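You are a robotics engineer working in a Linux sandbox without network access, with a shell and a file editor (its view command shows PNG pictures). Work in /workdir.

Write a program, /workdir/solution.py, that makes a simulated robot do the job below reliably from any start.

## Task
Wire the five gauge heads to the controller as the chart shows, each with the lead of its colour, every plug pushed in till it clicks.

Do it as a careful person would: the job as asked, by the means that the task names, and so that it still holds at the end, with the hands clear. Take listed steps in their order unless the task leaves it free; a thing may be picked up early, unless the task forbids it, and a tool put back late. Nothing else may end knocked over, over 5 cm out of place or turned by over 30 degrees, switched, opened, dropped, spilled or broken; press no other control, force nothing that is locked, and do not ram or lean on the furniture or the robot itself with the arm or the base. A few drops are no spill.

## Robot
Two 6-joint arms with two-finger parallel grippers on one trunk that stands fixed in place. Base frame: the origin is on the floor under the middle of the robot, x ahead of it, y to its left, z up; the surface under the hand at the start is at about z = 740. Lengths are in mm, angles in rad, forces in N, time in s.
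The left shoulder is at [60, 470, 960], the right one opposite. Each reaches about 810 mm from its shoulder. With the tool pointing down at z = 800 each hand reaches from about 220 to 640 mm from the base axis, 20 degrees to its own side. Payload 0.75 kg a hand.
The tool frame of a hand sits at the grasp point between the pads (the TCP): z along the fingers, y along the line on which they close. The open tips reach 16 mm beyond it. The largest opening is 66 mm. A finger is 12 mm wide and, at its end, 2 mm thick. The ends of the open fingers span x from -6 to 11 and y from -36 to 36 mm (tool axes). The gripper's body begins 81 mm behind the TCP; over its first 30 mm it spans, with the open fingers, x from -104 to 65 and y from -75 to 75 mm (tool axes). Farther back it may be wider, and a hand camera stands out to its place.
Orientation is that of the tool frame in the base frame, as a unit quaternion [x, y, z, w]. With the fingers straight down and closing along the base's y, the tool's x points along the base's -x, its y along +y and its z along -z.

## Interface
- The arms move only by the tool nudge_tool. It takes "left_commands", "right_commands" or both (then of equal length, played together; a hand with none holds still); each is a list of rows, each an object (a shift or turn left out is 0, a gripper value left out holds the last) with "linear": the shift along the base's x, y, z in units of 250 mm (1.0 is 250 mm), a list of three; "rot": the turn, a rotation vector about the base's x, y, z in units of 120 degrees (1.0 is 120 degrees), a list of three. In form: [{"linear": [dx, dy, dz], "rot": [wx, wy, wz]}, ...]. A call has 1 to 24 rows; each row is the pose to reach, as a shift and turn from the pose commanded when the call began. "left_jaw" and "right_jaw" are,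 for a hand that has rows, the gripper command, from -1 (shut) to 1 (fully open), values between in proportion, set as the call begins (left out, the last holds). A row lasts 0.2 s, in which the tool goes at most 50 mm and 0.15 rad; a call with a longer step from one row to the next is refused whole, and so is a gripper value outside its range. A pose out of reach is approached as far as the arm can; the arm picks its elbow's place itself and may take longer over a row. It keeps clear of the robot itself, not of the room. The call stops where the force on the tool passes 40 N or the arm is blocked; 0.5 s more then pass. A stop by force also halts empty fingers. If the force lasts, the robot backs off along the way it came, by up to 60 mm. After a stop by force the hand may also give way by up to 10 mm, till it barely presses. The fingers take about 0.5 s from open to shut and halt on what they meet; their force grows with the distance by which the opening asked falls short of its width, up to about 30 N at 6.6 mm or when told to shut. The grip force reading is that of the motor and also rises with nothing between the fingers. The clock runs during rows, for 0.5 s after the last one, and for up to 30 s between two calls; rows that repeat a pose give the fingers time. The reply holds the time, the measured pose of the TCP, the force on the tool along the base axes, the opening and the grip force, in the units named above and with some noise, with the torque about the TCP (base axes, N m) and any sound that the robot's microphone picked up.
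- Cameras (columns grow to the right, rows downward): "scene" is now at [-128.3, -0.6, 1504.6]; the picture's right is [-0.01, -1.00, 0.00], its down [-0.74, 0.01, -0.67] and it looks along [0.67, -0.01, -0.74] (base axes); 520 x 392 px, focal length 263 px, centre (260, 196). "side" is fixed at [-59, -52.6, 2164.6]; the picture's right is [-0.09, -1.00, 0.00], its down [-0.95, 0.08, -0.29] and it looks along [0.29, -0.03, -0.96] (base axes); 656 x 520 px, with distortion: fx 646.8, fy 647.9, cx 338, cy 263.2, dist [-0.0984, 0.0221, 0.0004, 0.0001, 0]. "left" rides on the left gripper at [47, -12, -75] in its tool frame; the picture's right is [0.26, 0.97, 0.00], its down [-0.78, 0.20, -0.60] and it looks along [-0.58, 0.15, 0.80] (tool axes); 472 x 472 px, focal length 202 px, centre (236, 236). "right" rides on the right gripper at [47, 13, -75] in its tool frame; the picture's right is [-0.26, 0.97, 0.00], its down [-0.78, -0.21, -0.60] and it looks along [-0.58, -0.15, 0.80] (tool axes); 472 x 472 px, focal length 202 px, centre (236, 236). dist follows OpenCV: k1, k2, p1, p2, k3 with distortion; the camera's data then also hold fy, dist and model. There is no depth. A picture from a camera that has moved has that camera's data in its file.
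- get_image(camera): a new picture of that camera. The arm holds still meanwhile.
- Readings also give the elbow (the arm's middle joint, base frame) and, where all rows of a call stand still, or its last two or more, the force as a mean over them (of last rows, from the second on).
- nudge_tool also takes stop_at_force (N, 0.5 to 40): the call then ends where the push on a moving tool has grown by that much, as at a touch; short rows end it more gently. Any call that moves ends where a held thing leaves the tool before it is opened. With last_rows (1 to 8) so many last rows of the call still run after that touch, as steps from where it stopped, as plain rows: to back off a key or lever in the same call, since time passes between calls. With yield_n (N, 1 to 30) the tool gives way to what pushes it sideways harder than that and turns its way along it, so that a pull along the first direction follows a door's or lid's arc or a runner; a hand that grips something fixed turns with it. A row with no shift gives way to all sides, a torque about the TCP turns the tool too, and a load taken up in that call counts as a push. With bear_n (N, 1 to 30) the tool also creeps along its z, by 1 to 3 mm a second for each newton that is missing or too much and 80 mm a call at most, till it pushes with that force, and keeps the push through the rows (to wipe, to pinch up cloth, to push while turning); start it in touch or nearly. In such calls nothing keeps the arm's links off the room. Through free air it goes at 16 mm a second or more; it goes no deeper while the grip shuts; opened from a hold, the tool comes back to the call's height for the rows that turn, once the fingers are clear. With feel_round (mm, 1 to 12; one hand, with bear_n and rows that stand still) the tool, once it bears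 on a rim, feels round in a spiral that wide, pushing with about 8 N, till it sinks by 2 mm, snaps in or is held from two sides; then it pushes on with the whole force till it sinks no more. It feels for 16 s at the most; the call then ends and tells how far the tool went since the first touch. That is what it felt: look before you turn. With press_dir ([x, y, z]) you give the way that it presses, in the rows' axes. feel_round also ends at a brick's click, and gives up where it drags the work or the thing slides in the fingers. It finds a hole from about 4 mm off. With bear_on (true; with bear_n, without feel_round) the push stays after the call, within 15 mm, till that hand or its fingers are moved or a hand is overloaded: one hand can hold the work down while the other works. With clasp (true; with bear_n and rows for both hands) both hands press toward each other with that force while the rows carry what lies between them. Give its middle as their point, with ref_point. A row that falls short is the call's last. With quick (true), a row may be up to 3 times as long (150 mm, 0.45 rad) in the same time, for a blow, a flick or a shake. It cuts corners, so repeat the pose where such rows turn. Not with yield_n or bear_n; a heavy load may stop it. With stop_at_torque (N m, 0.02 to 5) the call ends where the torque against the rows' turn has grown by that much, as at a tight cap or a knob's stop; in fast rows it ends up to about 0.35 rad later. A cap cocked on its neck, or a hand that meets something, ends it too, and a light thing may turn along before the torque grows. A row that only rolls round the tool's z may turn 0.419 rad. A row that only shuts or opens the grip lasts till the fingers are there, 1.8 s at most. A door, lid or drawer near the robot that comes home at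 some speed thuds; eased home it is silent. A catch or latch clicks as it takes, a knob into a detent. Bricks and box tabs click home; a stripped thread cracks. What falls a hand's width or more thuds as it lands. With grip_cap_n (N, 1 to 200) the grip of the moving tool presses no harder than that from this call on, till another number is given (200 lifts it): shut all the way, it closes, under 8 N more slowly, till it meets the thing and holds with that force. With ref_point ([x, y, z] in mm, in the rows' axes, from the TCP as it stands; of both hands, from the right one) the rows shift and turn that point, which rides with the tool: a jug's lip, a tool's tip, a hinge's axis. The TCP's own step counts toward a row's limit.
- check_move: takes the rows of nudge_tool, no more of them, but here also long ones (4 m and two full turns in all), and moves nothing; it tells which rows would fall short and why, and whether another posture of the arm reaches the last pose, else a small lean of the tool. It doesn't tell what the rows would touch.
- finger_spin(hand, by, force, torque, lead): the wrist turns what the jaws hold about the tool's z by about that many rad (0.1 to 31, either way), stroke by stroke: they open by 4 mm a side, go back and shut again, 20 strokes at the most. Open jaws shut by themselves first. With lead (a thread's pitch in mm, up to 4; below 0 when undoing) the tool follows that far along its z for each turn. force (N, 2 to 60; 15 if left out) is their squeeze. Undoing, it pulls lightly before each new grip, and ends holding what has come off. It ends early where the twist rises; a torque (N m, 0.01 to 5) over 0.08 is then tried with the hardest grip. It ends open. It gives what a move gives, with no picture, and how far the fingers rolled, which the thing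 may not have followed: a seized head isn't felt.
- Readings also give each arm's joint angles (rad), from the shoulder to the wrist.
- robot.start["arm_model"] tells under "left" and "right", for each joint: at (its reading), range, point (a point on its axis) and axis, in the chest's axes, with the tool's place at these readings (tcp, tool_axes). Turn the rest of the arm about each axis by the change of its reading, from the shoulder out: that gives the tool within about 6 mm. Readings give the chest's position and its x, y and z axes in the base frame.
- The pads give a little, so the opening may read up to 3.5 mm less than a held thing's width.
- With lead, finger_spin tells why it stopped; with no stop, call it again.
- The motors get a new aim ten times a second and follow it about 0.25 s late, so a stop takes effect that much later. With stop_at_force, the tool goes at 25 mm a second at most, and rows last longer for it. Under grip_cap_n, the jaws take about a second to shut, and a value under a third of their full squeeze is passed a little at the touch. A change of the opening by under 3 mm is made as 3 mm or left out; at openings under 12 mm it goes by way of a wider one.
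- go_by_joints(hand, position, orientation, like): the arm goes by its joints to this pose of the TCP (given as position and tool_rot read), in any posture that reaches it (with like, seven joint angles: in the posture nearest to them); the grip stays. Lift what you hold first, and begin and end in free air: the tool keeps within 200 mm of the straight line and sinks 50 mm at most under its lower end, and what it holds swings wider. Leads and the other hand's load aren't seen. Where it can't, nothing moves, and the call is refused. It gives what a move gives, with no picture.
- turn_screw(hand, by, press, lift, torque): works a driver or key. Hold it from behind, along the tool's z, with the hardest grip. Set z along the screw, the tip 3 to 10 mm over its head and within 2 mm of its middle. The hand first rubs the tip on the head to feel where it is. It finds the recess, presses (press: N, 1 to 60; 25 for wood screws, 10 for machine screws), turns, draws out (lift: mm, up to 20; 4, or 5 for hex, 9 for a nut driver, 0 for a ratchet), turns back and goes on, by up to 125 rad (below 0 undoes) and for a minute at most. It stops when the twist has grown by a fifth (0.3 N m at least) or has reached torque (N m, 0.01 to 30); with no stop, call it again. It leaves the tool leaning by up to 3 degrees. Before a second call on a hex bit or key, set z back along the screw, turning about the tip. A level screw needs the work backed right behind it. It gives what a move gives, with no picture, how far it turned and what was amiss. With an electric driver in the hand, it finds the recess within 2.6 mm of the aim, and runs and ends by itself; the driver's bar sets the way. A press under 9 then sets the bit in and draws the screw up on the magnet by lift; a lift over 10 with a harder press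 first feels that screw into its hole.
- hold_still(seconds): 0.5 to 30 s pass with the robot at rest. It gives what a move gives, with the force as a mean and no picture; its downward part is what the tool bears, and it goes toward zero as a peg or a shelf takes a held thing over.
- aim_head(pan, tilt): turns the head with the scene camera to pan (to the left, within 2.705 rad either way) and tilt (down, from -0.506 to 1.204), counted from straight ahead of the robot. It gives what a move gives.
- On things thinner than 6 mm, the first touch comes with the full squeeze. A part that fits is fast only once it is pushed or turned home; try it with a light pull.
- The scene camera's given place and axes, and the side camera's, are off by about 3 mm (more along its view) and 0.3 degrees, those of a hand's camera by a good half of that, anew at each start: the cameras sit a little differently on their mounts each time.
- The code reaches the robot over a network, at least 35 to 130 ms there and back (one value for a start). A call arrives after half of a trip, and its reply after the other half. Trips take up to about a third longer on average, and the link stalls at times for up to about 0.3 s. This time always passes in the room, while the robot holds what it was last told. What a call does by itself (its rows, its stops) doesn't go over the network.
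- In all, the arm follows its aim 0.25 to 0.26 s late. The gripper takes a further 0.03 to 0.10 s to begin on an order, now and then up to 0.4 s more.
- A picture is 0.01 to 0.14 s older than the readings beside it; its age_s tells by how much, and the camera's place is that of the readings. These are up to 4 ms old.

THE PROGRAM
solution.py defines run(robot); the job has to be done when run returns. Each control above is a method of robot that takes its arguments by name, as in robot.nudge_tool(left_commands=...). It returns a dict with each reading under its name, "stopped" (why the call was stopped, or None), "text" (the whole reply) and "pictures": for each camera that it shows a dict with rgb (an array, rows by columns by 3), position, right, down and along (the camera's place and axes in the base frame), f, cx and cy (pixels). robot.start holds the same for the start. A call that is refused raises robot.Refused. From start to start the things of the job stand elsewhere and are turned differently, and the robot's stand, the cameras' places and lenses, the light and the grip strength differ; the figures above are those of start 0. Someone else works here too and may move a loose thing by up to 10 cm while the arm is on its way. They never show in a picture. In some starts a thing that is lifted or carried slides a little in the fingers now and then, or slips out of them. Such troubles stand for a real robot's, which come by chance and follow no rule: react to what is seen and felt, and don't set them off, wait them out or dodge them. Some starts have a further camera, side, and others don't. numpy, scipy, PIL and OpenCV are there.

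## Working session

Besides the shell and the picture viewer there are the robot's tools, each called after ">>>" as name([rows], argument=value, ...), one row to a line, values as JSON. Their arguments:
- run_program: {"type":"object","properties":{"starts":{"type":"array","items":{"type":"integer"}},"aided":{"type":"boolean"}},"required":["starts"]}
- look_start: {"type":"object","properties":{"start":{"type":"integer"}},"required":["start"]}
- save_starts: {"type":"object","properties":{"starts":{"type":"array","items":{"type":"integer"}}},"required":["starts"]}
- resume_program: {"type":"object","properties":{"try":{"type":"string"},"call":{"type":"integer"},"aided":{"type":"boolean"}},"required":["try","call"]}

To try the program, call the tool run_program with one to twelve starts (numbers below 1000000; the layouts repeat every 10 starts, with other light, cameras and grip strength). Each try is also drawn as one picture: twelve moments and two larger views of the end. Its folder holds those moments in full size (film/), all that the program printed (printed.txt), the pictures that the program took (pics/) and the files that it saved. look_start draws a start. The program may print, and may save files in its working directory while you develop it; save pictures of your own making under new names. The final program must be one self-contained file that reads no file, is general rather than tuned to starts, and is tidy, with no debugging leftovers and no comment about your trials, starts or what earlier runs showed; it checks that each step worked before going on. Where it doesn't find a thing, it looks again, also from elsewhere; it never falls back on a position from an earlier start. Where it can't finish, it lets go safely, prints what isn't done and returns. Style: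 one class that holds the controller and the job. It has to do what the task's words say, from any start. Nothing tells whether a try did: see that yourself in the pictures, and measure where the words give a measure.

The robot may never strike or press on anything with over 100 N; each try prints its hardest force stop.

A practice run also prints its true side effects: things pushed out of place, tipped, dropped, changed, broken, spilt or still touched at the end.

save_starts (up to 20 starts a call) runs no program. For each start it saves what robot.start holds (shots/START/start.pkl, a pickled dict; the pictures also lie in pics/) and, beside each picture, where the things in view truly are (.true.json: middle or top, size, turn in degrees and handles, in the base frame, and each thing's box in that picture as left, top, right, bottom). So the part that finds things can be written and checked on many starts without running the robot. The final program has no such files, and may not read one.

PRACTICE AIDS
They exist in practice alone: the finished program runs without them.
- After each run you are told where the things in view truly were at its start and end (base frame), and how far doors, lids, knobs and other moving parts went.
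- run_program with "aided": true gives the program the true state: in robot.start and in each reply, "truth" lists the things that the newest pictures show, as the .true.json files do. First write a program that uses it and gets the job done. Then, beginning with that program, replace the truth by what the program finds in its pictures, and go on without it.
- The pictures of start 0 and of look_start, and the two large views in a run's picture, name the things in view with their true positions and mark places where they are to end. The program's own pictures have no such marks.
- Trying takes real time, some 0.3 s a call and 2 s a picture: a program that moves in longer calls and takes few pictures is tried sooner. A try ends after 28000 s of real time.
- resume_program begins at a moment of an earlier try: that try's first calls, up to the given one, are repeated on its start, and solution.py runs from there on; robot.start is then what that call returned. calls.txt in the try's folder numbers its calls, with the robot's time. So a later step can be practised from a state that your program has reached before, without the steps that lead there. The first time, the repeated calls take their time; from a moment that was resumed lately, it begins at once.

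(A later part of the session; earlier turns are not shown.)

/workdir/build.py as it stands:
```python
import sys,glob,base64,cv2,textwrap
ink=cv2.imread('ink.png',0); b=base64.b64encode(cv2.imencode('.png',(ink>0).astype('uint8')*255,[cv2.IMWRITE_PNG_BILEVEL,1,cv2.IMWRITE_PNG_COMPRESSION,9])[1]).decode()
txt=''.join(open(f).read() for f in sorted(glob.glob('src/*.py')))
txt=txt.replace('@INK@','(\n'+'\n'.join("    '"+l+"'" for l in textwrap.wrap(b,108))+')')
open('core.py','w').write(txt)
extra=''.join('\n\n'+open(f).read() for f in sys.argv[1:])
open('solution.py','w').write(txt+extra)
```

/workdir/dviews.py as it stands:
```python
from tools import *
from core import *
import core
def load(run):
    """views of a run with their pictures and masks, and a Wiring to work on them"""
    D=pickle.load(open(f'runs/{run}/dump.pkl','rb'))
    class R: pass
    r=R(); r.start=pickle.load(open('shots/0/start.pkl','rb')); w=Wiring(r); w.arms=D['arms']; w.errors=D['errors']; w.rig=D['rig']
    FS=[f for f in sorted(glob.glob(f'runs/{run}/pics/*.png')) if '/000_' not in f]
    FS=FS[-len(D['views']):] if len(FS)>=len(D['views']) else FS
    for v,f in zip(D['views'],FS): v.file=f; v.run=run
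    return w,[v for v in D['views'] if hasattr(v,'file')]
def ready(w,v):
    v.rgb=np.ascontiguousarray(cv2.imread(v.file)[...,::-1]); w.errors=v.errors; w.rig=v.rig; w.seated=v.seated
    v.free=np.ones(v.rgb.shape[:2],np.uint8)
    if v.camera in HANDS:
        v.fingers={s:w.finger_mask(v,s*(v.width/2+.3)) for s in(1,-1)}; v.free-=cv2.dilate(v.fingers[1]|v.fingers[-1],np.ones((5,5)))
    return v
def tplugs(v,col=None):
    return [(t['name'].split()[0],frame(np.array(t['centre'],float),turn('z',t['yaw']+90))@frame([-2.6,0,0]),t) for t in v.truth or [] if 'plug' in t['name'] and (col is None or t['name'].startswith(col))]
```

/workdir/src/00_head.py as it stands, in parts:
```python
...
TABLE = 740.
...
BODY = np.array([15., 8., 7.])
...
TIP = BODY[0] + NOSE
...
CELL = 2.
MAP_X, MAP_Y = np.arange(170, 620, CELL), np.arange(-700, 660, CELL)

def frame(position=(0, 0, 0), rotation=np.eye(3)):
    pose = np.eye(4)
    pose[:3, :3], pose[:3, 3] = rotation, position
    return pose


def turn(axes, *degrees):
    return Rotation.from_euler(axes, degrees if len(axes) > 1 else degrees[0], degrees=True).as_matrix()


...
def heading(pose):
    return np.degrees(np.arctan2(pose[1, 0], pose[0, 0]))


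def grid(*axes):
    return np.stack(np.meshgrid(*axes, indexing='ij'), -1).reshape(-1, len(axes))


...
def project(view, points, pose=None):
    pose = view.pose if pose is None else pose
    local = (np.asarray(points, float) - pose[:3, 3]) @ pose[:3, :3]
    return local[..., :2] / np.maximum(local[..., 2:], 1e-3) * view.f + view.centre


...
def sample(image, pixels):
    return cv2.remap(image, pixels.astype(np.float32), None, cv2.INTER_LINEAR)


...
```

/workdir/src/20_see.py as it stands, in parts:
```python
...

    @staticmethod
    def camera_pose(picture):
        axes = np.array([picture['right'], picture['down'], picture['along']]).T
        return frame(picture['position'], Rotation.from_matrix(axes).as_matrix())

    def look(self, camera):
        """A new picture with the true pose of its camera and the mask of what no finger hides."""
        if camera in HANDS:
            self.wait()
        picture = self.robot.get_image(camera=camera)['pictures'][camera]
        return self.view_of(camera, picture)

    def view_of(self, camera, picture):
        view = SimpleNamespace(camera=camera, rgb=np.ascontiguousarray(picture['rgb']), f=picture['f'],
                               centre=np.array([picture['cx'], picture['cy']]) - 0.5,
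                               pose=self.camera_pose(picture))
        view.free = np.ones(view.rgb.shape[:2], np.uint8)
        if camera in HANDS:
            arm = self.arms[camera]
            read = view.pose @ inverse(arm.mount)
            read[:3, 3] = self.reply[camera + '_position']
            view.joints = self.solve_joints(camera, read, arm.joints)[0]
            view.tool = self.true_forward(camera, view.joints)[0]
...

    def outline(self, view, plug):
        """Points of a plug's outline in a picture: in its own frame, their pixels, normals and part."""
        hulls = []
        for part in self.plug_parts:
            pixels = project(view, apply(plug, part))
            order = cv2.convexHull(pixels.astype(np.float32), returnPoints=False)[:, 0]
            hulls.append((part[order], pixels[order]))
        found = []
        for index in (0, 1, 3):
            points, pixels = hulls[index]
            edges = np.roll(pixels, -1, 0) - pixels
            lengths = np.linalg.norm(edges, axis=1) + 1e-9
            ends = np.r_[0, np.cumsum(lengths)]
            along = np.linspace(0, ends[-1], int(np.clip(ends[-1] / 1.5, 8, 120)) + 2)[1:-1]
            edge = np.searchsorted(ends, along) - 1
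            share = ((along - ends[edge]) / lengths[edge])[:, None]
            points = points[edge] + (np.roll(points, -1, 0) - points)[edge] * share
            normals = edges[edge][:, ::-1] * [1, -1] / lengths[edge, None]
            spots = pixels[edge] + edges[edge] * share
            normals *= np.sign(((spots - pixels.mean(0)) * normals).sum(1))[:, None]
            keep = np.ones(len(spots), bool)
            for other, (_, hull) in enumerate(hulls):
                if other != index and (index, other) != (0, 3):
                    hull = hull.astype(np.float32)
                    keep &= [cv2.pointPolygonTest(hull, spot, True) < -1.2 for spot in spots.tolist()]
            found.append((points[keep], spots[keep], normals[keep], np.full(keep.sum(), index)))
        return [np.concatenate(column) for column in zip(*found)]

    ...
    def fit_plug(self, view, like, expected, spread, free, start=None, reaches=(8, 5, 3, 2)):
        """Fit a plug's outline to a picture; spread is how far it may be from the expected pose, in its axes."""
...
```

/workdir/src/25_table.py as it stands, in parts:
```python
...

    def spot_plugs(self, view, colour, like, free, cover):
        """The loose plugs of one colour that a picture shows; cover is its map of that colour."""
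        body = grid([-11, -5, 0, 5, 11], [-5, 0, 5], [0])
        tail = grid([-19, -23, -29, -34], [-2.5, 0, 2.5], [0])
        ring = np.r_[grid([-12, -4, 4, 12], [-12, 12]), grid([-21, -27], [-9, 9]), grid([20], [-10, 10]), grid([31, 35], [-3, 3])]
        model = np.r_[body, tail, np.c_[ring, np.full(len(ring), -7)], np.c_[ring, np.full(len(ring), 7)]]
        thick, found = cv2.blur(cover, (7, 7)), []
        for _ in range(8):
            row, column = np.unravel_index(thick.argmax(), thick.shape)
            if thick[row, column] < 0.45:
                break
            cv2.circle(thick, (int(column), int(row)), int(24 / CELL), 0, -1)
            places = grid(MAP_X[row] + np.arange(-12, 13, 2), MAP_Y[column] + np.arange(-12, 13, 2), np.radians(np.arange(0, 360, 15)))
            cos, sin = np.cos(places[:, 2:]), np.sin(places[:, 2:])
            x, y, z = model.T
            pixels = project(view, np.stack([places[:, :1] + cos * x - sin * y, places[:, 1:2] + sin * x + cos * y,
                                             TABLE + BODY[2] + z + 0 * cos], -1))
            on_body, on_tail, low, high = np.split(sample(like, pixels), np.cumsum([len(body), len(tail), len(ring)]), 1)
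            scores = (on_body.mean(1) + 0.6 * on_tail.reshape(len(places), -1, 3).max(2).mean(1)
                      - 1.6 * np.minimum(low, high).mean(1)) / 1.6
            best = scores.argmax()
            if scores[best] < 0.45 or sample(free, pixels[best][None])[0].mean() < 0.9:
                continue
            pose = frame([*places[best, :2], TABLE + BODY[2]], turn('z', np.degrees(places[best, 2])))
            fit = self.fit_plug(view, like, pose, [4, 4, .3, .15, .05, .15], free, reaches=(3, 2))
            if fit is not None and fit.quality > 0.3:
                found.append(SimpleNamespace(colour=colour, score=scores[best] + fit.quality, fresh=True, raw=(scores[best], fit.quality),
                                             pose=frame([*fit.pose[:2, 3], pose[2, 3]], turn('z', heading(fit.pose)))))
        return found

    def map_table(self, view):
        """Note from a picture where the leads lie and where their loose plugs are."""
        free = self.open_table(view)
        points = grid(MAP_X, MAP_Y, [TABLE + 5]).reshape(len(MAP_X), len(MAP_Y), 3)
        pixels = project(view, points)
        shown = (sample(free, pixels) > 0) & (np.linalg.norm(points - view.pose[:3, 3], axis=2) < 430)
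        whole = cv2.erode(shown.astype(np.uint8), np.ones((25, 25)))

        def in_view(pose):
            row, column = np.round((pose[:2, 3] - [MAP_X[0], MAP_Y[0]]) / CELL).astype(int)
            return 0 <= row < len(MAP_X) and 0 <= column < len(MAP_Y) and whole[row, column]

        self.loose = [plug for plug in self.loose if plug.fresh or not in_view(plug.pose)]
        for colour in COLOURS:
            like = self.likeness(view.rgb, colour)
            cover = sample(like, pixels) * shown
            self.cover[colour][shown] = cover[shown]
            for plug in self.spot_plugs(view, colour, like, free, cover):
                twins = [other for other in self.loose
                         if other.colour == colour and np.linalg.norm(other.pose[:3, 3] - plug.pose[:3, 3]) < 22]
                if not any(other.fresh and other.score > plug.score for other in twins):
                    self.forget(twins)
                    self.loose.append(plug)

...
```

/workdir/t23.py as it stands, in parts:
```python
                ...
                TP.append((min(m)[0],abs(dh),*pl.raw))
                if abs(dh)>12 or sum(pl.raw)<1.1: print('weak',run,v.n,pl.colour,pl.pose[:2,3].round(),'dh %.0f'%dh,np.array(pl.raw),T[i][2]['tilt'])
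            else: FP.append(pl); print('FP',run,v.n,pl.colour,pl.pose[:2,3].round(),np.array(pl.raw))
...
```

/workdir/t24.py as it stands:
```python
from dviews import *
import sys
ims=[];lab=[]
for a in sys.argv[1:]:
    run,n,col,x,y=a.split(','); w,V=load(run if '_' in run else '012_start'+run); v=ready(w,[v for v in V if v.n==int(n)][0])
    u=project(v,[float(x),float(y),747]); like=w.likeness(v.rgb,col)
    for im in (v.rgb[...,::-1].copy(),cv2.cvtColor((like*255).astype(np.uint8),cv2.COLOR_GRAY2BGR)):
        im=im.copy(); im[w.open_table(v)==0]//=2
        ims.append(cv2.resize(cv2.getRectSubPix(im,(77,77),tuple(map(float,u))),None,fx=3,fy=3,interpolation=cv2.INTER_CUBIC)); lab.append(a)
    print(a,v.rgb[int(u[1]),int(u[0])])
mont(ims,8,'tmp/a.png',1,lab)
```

View /workdir/tmp/a.png

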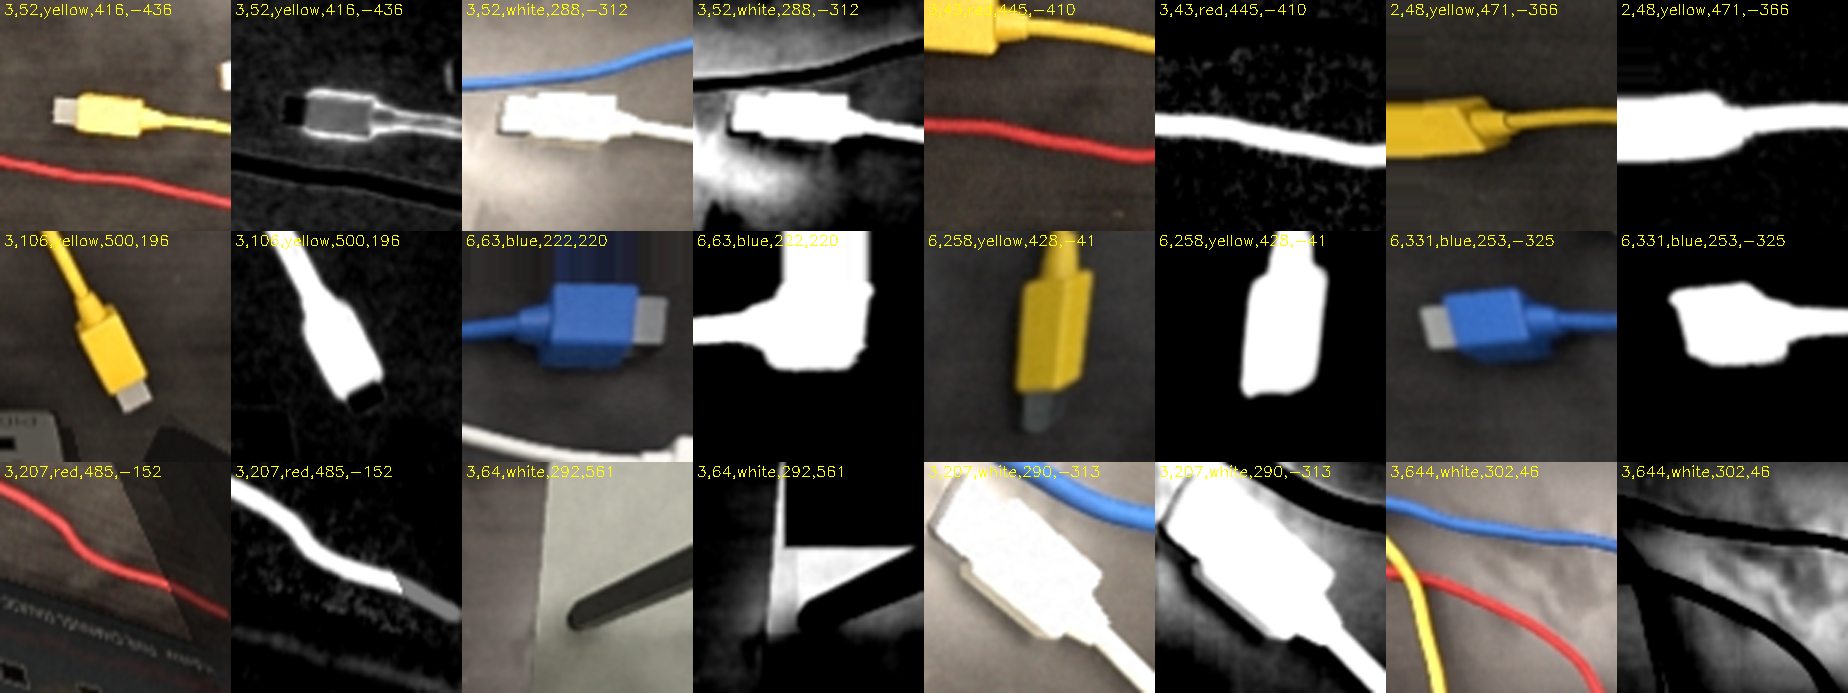

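```bash
cd /workdir && python - <<'E'
s=open('src/25_table.py').read()
old=s[s.index('    def spot_plugs('):s.index('    def map_table(self, view):')]
new='''    def match_plug(self, view, like, free, centre, reach):
        """The poses within reach of a point at which a plug's shape best matches a colour's mask, with their scores."""
        centre = np.r_[centre[:2], TABLE + BODY[2]]
        span = np.arange(-46 - reach, 47 + reach)
        pixels = project(view, centre + grid(span, span, [0]).reshape(len(span), -1, 3))
        patch, known = sample(like, pixels), sample(free, pixels).astype(np.float32)
        sight = centre - view.pose[:3, 3]
        stub = grid([-27, -42], [-2.3, 2.3], [0])
        matches = []
        for degrees in range(0, 360, 8):
            def drawn(*parts):
                mask = np.zeros((93, 93), np.uint8)
                for part in parts:
                    points = part @ turn('z', degrees).T
                    corners = 16 * (46 + points[:, 1::-1] - np.outer(points[:, 2], sight[1::-1] / sight[2]))
                    cv2.fillConvexPoly(mask, cv2.convexHull(corners.astype(np.int32)), 1, shift=4)
                return mask

            shape, nose = drawn(*self.plug_parts[:2], stub), drawn(grid([BODY[0], TIP + 1], [-7, 7], [-4, 4]))
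            weight = cv2.dilate(shape | nose | drawn(-stub), np.ones((9, 9))) & ~nose
            shape, weight = (shape & ~nose).astype(np.float32), weight.astype(np.float32)
            scores = (cv2.matchTemplate(patch * known, 2 * shape - weight, cv2.TM_CCORR)
                      + 0.4 * cv2.matchTemplate(1 - known, shape, cv2.TM_CCORR)) / shape.sum()
            shift = np.array(np.unravel_index(scores.argmax(), scores.shape)) - reach
            matches.append((scores.max(), frame(centre + [*shift, 0], turn('z', degrees))))
        first = max(range(len(matches)), key=lambda k: matches[k][0])
        second = max(range(first + 12, first + 34), key=lambda k: matches[k % len(matches)][0])
        return matches[first], matches[second % len(matches)]

    def spot_plugs(self, view, colour, like, free, cover):
        """The loose plugs of one colour that a picture shows; cover is its map of that colour."""
        thick, found = cv2.blur(cover, (7, 7)), []
        for _ in range(6):
            row, column = np.unravel_index(thick.argmax(), thick.shape)
            if thick[row, column] < 0.5:
                break
            cv2.circle(thick, (int(column), int(row)), int(26 / CELL), 0, -1)
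            (score, pose), (rival, _) = self.match_plug(view, like, free, [MAP_X[row], MAP_Y[column]], 14)
            fit = self.fit_plug(view, like, pose, [4, 4, .3, .15, .05, .15], free, reaches=(3, 2)) if score > 0.4 else None
            if fit is not None and fit.quality > 0.3 and fit.shown > 0.7:
                found.append(SimpleNamespace(colour=colour, score=score + fit.quality / 2, fresh=True, raw=(score, fit.quality, score - rival, fit.shown),
                                             pose=frame([*fit.pose[:2, 3], pose[2, 3]], turn('z', heading(fit.pose)))))
        return found

'''
s=s.replace(old,new)
open('src/25_table.py','w').write(s)
s=open('src/20_see.py').read()
old=s[s.index('    @staticmethod\n    def likeness'):s.index('    def outline(self')]
new='''    @staticmethod
    def likeness(rgb, colour):
        """How much each pixel looks like a lead of this colour, from 0 to 1."""
        smooth = cv2.GaussianBlur(rgb.astype(np.float32), (0, 0), 0.6)
        red, green, blue = smooth.transpose(2, 0, 1)
        light = smooth.max(2) + 14
        if colour == 'white':
            strength = smooth.min(2)
            ground = cv2.morphologyEx(strength, cv2.MORPH_OPEN, np.ones((45, 45)))
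            strength = strength - np.minimum(ground, 190)
            like = (strength - 20) / 40 - 12 * np.maximum(np.ptp(smooth, axis=2) / light - 0.2, 0)
        else:
            strength, least, full = {
                'red': (red - np.maximum(green, blue) - 1.2 * np.maximum(green - blue, 0), .08, .3),
                'green': (green - np.maximum(red, blue), .04, .18),
                'blue': (blue - np.maximum(red, green), .07, .2),
                'yellow': (np.minimum(red, green) - blue - 0.8 * np.maximum(red - green, 0), .1, .26)}[colour]
            like = (strength / light - least) / (full - least)
        share = strength / (cv2.dilate(strength, np.ones((5, 5))) + 6)
        return np.clip(like, 0, 1) * np.clip((share - 0.2) / 0.4, 0, 1)

'''
s=s.replace(old,new)
open('src/20_see.py','w').write(s)
s=open('src/00_head.py').read().replace('np.arange(170, 620, CELL)','np.arange(170, 560, CELL)')
open('src/00_head.py','w').write(s)
E
python build.py dev.py; sed -i 's/or sum(pl.raw)<1.1/or pl.score<.85/' t23.py; python t23.py; python t24.py 3,52,yellow,416,-436 3,52,white,288,-312 3,43,red,445,-410 2,48,yellow,471,-366 3,106,yellow,500,196 6,63,blue,222,220 6,258,yellow,428,-41 6,331,blue,253,-325 3,207,red,485,-152 3,64,white,292,561 3,207,white,290,-313 3,644,white,302,46 >/dev/null
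```

```text
FP 012_start2 45 white [ 569. -675.] [0.6  0.46 0.12 1.  ]
FP 012_start2 45 white [ 364. -311.] [0.55 0.36 0.06 0.73]
FP 012_start2 54 white [ 316. -344.] [0.4  0.33 0.06 1.  ]
FP 012_start2 63 white [295. 354.] [0.51 0.31 0.02 1.  ]
FP 012_start2 66 white [264. 662.] [0.69 0.33 0.14 1.  ]
FP 012_start2 66 white [346. 152.] [0.47 0.43 0.06 0.75]
FP 012_start3 52 white [ 416. -449.] [0.64 0.5  0.01 1.  ]
FN 012_start3 52 white [ 290. -314.  747.] [331. 114.]
FP 012_start3 55 white [545. 559.] [0.67 0.52 0.14 1.  ]
FP 012_start3 64 white [289. 561.] [0.56 0.31 0.03 1.  ]
FP 012_start3 176 white [546. 559.] [0.65 0.45 0.1  1.  ]
FP 012_start3 182 red [ 457. -327.] [0.4  0.32 0.07 0.91]
weak 012_start3 182 white [ 290. -315.] dh -1 [0.45 0.71 0.03 1.  ] 90
FP 012_start3 188 red [490. -19.] [0.49 0.32 0.04 0.77]
FP 012_start3 195 white [304. 335.] [0.41 0.38 0.03 1.  ]
FN 012_start3 207 white [ 290. -314.  747.] [325.  75.]
FP 012_start3 224 white [469. 577.] [0.6  0.37 0.02 0.97]
FP 012_start3 230 white [412. 641.] [0.56 0.53 0.15 1.  ]
FN 012_start3 335 white [ 290. -314.  747.] [334. 116.]
FP 012_start3 360 white [372.  89.] [0.51 0.35 0.06 0.94]
FP 012_start3 526 white [323.  45.] [0.41 0.38 0.08 1.  ]
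FP 012_start3 576 white [327.  49.] [0.51 0.33 0.03 1.  ]
FP 012_start3 623 white [328.  50.] [0.49 0.34 0.03 1.  ]
FP 012_start3 626 white [304. 335.] [0.4  0.36 0.03 1.  ]
FP 012_start3 626 white [328.  49.] [0.45 0.36 0.02 1.  ]
FP 012_start3 644 white [298.  40.] [0.4  0.4  0.25 1.  ]
FP 012_start6 45 white [ 565. -626.] [0.63 0.48 0.06 1.  ]
FP 012_start6 117 green [492. 214.] [0.43 0.31 0.04 1.  ]
FN 012_start6 117 blue [222. 220. 747.] [307.  17.]
FP 012_start6 190 white [ 564. -625.] [0.69 0.57 0.03 0.89]
FP 012_start6 237 white [ 570. -626.] [0.6  0.31 0.07 1.  ]
FP 012_start6 328 white [ 361. -108.] [0.64 0.42 0.05 0.73]
FP 012_start6 331 green [458. -94.] [0.43 0.33 0.03 1.  ]
FP 012_start6 331 white [ 349. -106.] [0.53 0.31 0.09 1.  ]
FP 012_start6 383 white [ 361. -110.] [0.64 0.38 0.04 0.73]
FP 012_start6 386 white [ 350. -115.] [0.55 0.3  0.11 1.  ]
FP 012_start9 42 white [ 560. -569.] [0.7  0.53 0.03 0.85]
weak 012_start9 60 red [ 333. -101.] dh -167 [0.66 0.39 0.03 0.92] 90
171 32 4 pct [[0.56 0.03 0.62 0.59 0.02 0.75]
 [1.21 0.12 0.76 0.69 0.12 0.92]
 [3.39 0.54 0.83 0.9  0.2  1.  ]
 [5.7  1.32 0.86 1.   0.25 1.  ]
 [6.92 3.87 0.89 1.   0.28 1.  ]] 0.9873825876336348/workdir/core.py:610: RuntimeWarning: divide by zero encountered in divide
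  share = strength / (cv2.dilate(strength, np.ones((5, 5))) + 6)
/workdir/core.py:610: RuntimeWarning: divide by zero encountered in divide
  share = strength / (cv2.dilate(strength, np.ones((5, 5))) + 6)
```

View /workdir/tmp/a.png

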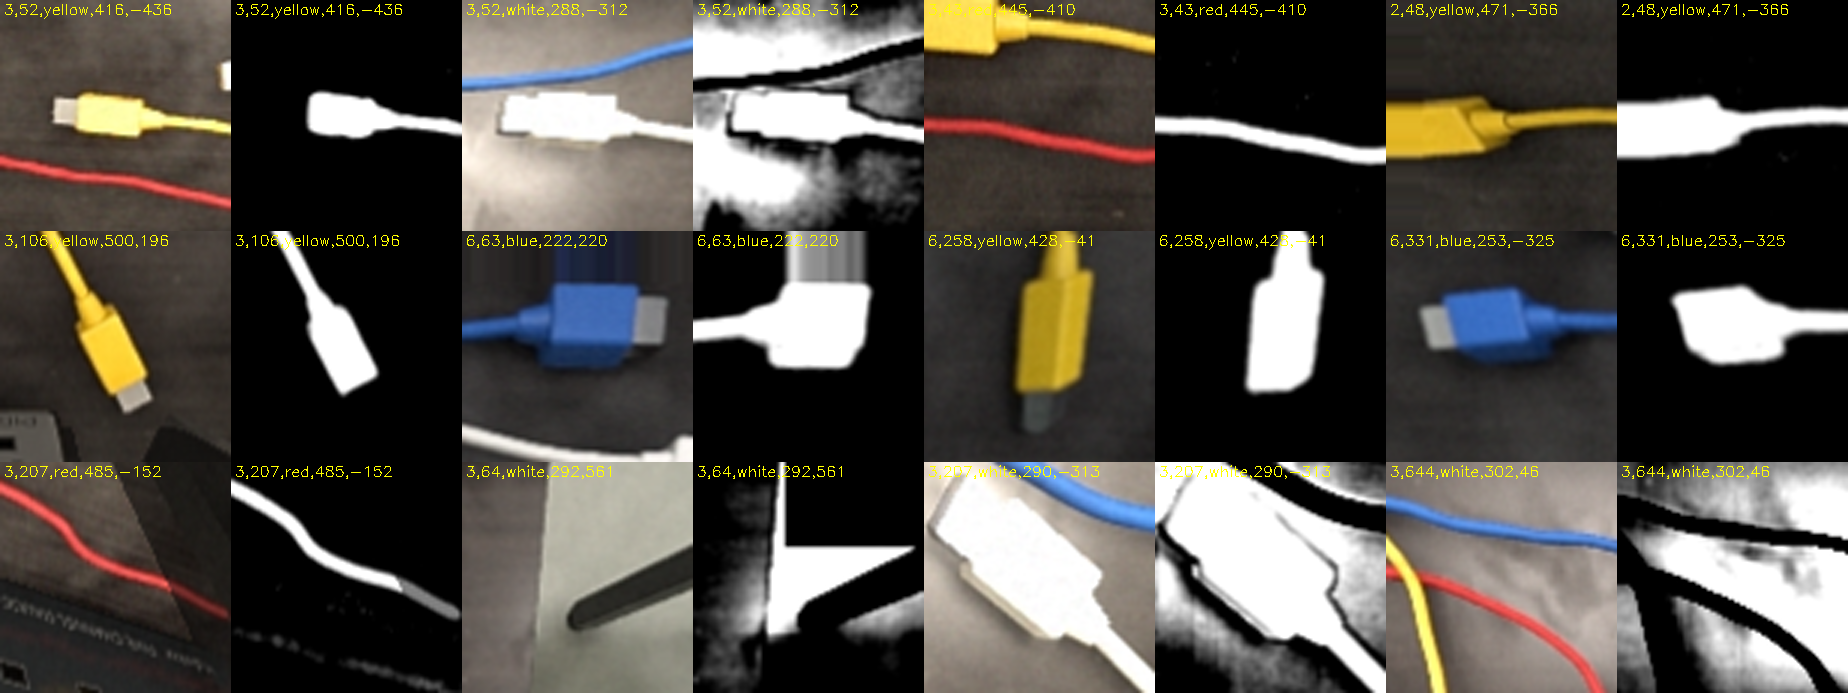

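```bash
cd /workdir && python - <<'E'
s=open('src/20_see.py').read()
old=s[s.index("            strength = smooth.min(2)\n"):s.index("        else:\n            strength, least")]
new='''            strength = smooth.min(2)
            ground = cv2.morphologyEx(cv2.morphologyEx(strength, cv2.MORPH_CLOSE, np.ones((11, 11))), cv2.MORPH_OPEN, np.ones((45, 45)))
            strength = strength - ground
            like = (strength / (265 - ground) - 0.22) / 0.2 - 12 * np.maximum(np.ptp(smooth, axis=2) / light - 0.2, 0)
'''
s=s.replace(old,new).replace("(cv2.dilate(strength, np.ones((5, 5))) + 6)","np.maximum(cv2.dilate(strength, np.ones((5, 5))), 6)")
open('src/20_see.py','w').write(s)
E
python build.py dev.py; python t23.py; python t24.py 3,52,white,416,-436 3,52,white,288,-312 2,45,white,364,-311 6,328,white,361,-108 3,55,white,545,559 6,190,white,564,-625 9,60,red,333,-101 6,117,blue,222,220 3,360,white,372,89 3,230,white,412,641 3,207,white,290,-313 3,644,white,302,46 >/dev/null
```

```text
FP 012_start2 45 white [ 570. -675.] [0.62 0.45 0.12 1.  ]
FP 012_start2 54 white [ 317. -347.] [0.41 0.38 0.01 1.  ]
FP 012_start2 66 white [343. 150.] [0.43 0.3  0.05 0.74]
FP 012_start2 66 white [264. 663.] [0.64 0.42 0.17 1.  ]
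FP 012_start3 52 white [ 303. -354.] [0.52 0.42 0.02 1.  ]
FP 012_start3 55 white [547. 557.] [0.53 0.47 0.07 0.87]
FP 012_start3 64 white [289. 561.] [0.57 0.35 0.15 1.  ]
FP 012_start3 176 white [546. 557.] [0.54 0.5  0.09 0.97]
FP 012_start3 179 white [289. 561.] [0.75 0.34 0.19 1.  ]
FP 012_start3 182 red [ 457. -327.] [0.41 0.33 0.07 0.89]
FP 012_start3 182 white [ 304. -353.] [0.42 0.32 0.   1.  ]
FP 012_start3 188 red [490. -20.] [0.49 0.32 0.05 0.77]
FP 012_start3 335 white [ 310. -344.] [0.52 0.39 0.   1.  ]
FP 012_start3 364 white [ 307. -338.] [0.61 0.33 0.05 1.  ]
FP 012_start6 45 white [ 565. -627.] [0.64 0.47 0.07 1.  ]
FP 012_start6 63 green [492. 215.] [0.51 0.38 0.06 0.76]
FN 012_start6 117 blue [222. 220. 747.] [307.  17.]
FP 012_start6 190 white [ 564. -625.] [0.71 0.57 0.03 0.87]
FP 012_start6 237 white [ 570. -626.] [0.61 0.31 0.08 1.  ]
FP 012_start6 331 green [458. -94.] [0.45 0.33 0.03 1.  ]
FP 012_start9 42 white [ 560. -569.] [0.7  0.53 0.02 0.85]
weak 012_start9 60 red [ 333. -101.] dh -167 [0.66 0.37 0.02 0.92] 90
174 20 1 pct [[0.56 0.01 0.63 0.36 0.02 0.77]
 [1.19 0.14 0.75 0.66 0.11 0.94]
 [3.29 0.53 0.82 0.89 0.19 1.  ]
 [5.86 1.48 0.87 1.   0.26 1.  ]
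 [7.88 5.35 0.89 1.   0.29 1.  ]] 0.9180531024932861
```

View /workdir/tmp/a.png

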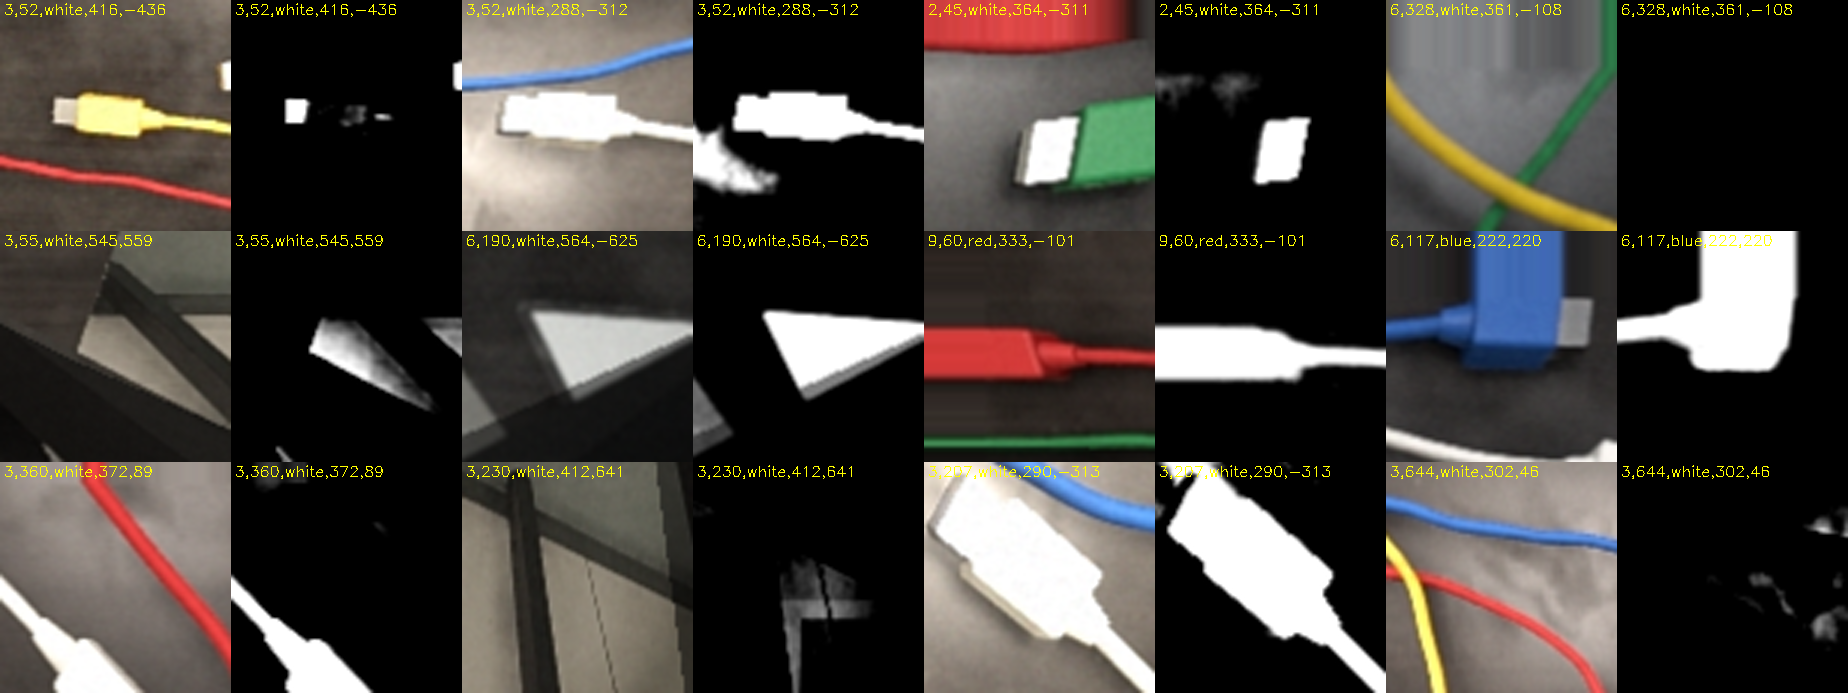

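```bash
cd /workdir && grep -v -e "    tip" -e survey -e "rig " runs/012_start6/log.txt | cut -c1-230 | sed -n 4,60p
```

```text
[66 t75 r138] PLAN green D [ 407.2 -299.4  747. ] [-95.   0.   0.] right direct tilt 35 lean 0 (np.int64(4), 0) flip False cost 0.2 room 21.3
[70 t82 r148] close q0.87 [ 402.7 -298.7  749.5] [-94.6  -0.4   0.5] truth [(array([ 407.2, -299.4,  747. ]), 265.0, 90, [740.0, 754.0])]
[77 t90 r161] grip right 0 -> 15.0 at [ 404.8 -293.2  762.8] F [5.8, 5.4, -0.6]
[80 t93 r169] held q0.80 tip [ 3.6 -0.5 -0. ] tilt 37.8 yaxis [-0.01  1.    0.02] w 15.0
[84 t99 r189] held q0.77 tip [ 2.8 -0.8  0.6] tilt 36.3 yaxis [ 0.02  1.   -0.02] w 14.8
[87 t101 r196] held q0.79 tip [ 2.9 -0.7  0.5] tilt 37.3 yaxis [ 0.    1.   -0.01] w 14.8
[87 t101 r196] push [0.  0.5]
[106 t116 r240] HEARD snap
[107 t117 r241] CLICKED
[109 t119 r245] grip right 27 -> 26.8 at [ 488.  -178.8  809.7] F [1.6, 2.3, 0.4]
[114 t127 r258] PLAN green CH5 [496.8 230.4 747. ] [85.  0.  0.] left move tilt 10 lean -28 (np.int64(4), 0) flip False cost 21.5 room 3.0
[121 t137 r275] close q0.98 [491.7 231.6 748. ] [84.9 -1.   0.2] truth [(array([496.8, 230.4, 747. ]), 85.0, 90, [740.0, 754.0])]
[125 t142 r282] grip left 0 -> 16.6 at [484.1 232.9 764.1] F [10.2, -9.1, 0.8]
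[128 t144 r291] held q0.42 tip [ 3.9 -0.5  2.1] tilt -4.8 yaxis [-0.04  1.    0.04] w 15.9
[128 t144 r291] PLACE [400. 100. 747.] [60.  0.  0.] 0.2s
[133 t152 r322] grip left 30 -> 30.1 at [404.4 103.1 765.8] F [-4.4, 4.8, 4.5]
[137 t157 r333] PLAN green CH5 [416.1 125.4 747. ] [92.  0.  0.] right direct tilt 35 lean -7 (np.int64(-3), 3) flip False cost 12.5 room 24.9
[142 t165 r346] close q0.95 [410.  125.5 749.9] [90.9  7.1 -0.4] truth [(array([416.1, 125.4, 748. ]), 92.0, 86, [739.0, 757.0])]
[148 t173 r358] grip right 0 -> 15.1 at [409.2 113.6 765.3] F [-17.1, -21.7, 7.5]
[151 t176 r371] held q0.55 tip [-3.8 -1.   1.9] tilt 40.6 yaxis [-0.01  1.   -0.01] w 15.1
[155 t182 r396] held q0.63 tip [-3.9 -1.1  2.5] tilt 40.2 yaxis [-0.02  1.    0.  ] w 15.1
[158 t184 r403] held q0.67 tip [-6.5 -0.1  4.6] tilt 36.1 yaxis [ 0.    1.   -0.04] w 15.1
[158 t184 r403] push [0.  0.5]
[177 t200 r451] HEARD snap
[178 t200 r452] CLICKED
[180 t203 r457] grip right 27 -> 27.0 at [481.8 -92.5 813.7] F [4.0, 6.1, -0.5]
[181 t204 r459] SEATED {'D': 'green', 'CH5': 'green'}
[190 t216 r474] PLAN yellow C [431.4 163.5 747. ] [77.  0.  0.] left direct tilt 35 lean 0 (np.int64(4), 0) flip False cost 1.1 room 15.7
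[194 t223 r481] close q0.98 [427.6 164.  748.2] [77.1  0.1 -0.5] truth [(array([431.4, 163.5, 747. ]), 77.0, 90, [740.0, 754.0])]
[201 t230 r491] grip left 0 -> 14.8 at [426.1 161.1 758.1] F [14.1, -18.0, -1.1]
[204 t233 r498] held q0.95 tip [ 5.5 -0.  -3. ] tilt 34.8 yaxis [0.   1.   0.02] w 14.8
[208 t238 r516] held q0.96 tip [ 6.   0.  -3.2] tilt 35.1 yaxis [0.01 1.   0.02] w 14.8
[211 t240 r521] held q0.94 tip [ 6.1  0.2 -3.3] tilt 35.0 yaxis [0.   1.   0.01] w 14.8
[211 t240 r521] push [0.  0.5]
[229 t255 r559] HEARD snap
[230 t256 r560] CLICKED
[232 t258 r564] grip left 27 -> 26.8 at [491.2 161.7 804.3] F [10.6, -9.6, -7.0]
[237 t264 r574] PLAN yellow CH1 [ 454.9 -296.6  747. ] [-66.   0.   0.] right move tilt 10 lean 7 (np.int64(4), 0) flip False cost 9.0 room 14.7
[244 t274 r589] close q0.88 [ 449.8 -295.4  750.9] [-65.7  -1.4   1.1] truth [(array([ 454.9, -296.6,  747. ]), -66.0, 90, [740.0, 754.0])]
[247 t277 r595] grip right 0 -> 15.1 at [ 449.7 -295.1  765.1] F [-6.3, -3.5, 4.8]
[250 t280 r605] held q0.96 tip [ 0.8 -0.2  0.2] tilt 7.8 yaxis [0.02 1.   0.04] w 15.1
[250 t280 r605] PLACE [410. -40. 747.] [-30.   0.   0.] 0.2s
[254 t286 r635] grip right 30 -> 30.1 at [408.7 -40.2 765.5] F [-11.7, -15.5, 4.6]
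[258 t291 r646] PLAN yellow CH1 [428.4 -41.5 747. ] [11.  0.  0.] left direct tilt 35 lean -7 (np.int64(4), 0) flip False cost 3.5 room 40.5
[263 t300 r660] close q0.49 [413.8 -42.9 763.2] [11.3  5.1  3.2] truth [(array([428.4, -41.5, 751. ]), 11.0, 90, [740.0, 761.0])]
[269 t307 r671] grip left 0 -> 0.0 at [408.7 -43.4 778.2] F [1.1, -4.1, -4.5]
[270 t308 r673] grip left 25 -> 25.1 at [409.2 -43.8 778.4] F [6.1, -15.3, -5.8]
[275 t317 r686] PLAN yellow CH1 [442.4 -51.2 747. ] [4. 0. 0.] left direct tilt 35 lean -7 (np.int64(-3), 0) flip False cost 4.5 room 29.9
[280 t326 r699] close q0.49 [425.9 -51.1 763.1] [4.1 3.7 1.7] truth [(array([442.4, -51.2, 751. ]), 4.0, 90, [740.0, 761.0])]
[284 t331 r706] grip left 0 -> 0.0 at [413.2 -51.3 774.7] F [-10.0, 20.4, 5.2]
[285 t332 r709] grip left 25 -> 25.1 at [412.9 -51.5 774.6] F [-2.0, 4.5, 0.2]
[290 t341 r723] PLAN yellow CH1 [442.4 -51.2 747. ] [4. 0. 0.] left direct tilt 35 lean -7 (np.int64(4), 3) flip False cost 5.1 room 24.6
[295 t350 r736] close q0.45 [426.4 -50.9 763.6] [3.8 0.6 2.8] truth [(array([442.4, -51.2, 751. ]), 4.0, 90, [740.0, 761.0])]
[303 t360 r752] grip left 0 -> 0.0 at [419.  -50.  778.2] F [2.0, -3.8, -6.8]
[304 t361 r754] grip left 25 -> 25.1 at [419.4 -50.1 778.9] F [6.0, -11.6, -7.0]
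[309 t370 r767] PLAN yellow CH1 [442.4 -51.2 747. ] [4. 0. 0.] left direct tilt 35 lean -7 (np.int64(-3), 3) flip False cost 6.3 room 29.9
[314 t379 r781] close q0.51 [427.4 -51.1 764.3] [ 4.2 10.1  0.9] truth [(array([442.4, -51.2, 751. ]), 4.0, 90, [740.0, 761.0])]
```

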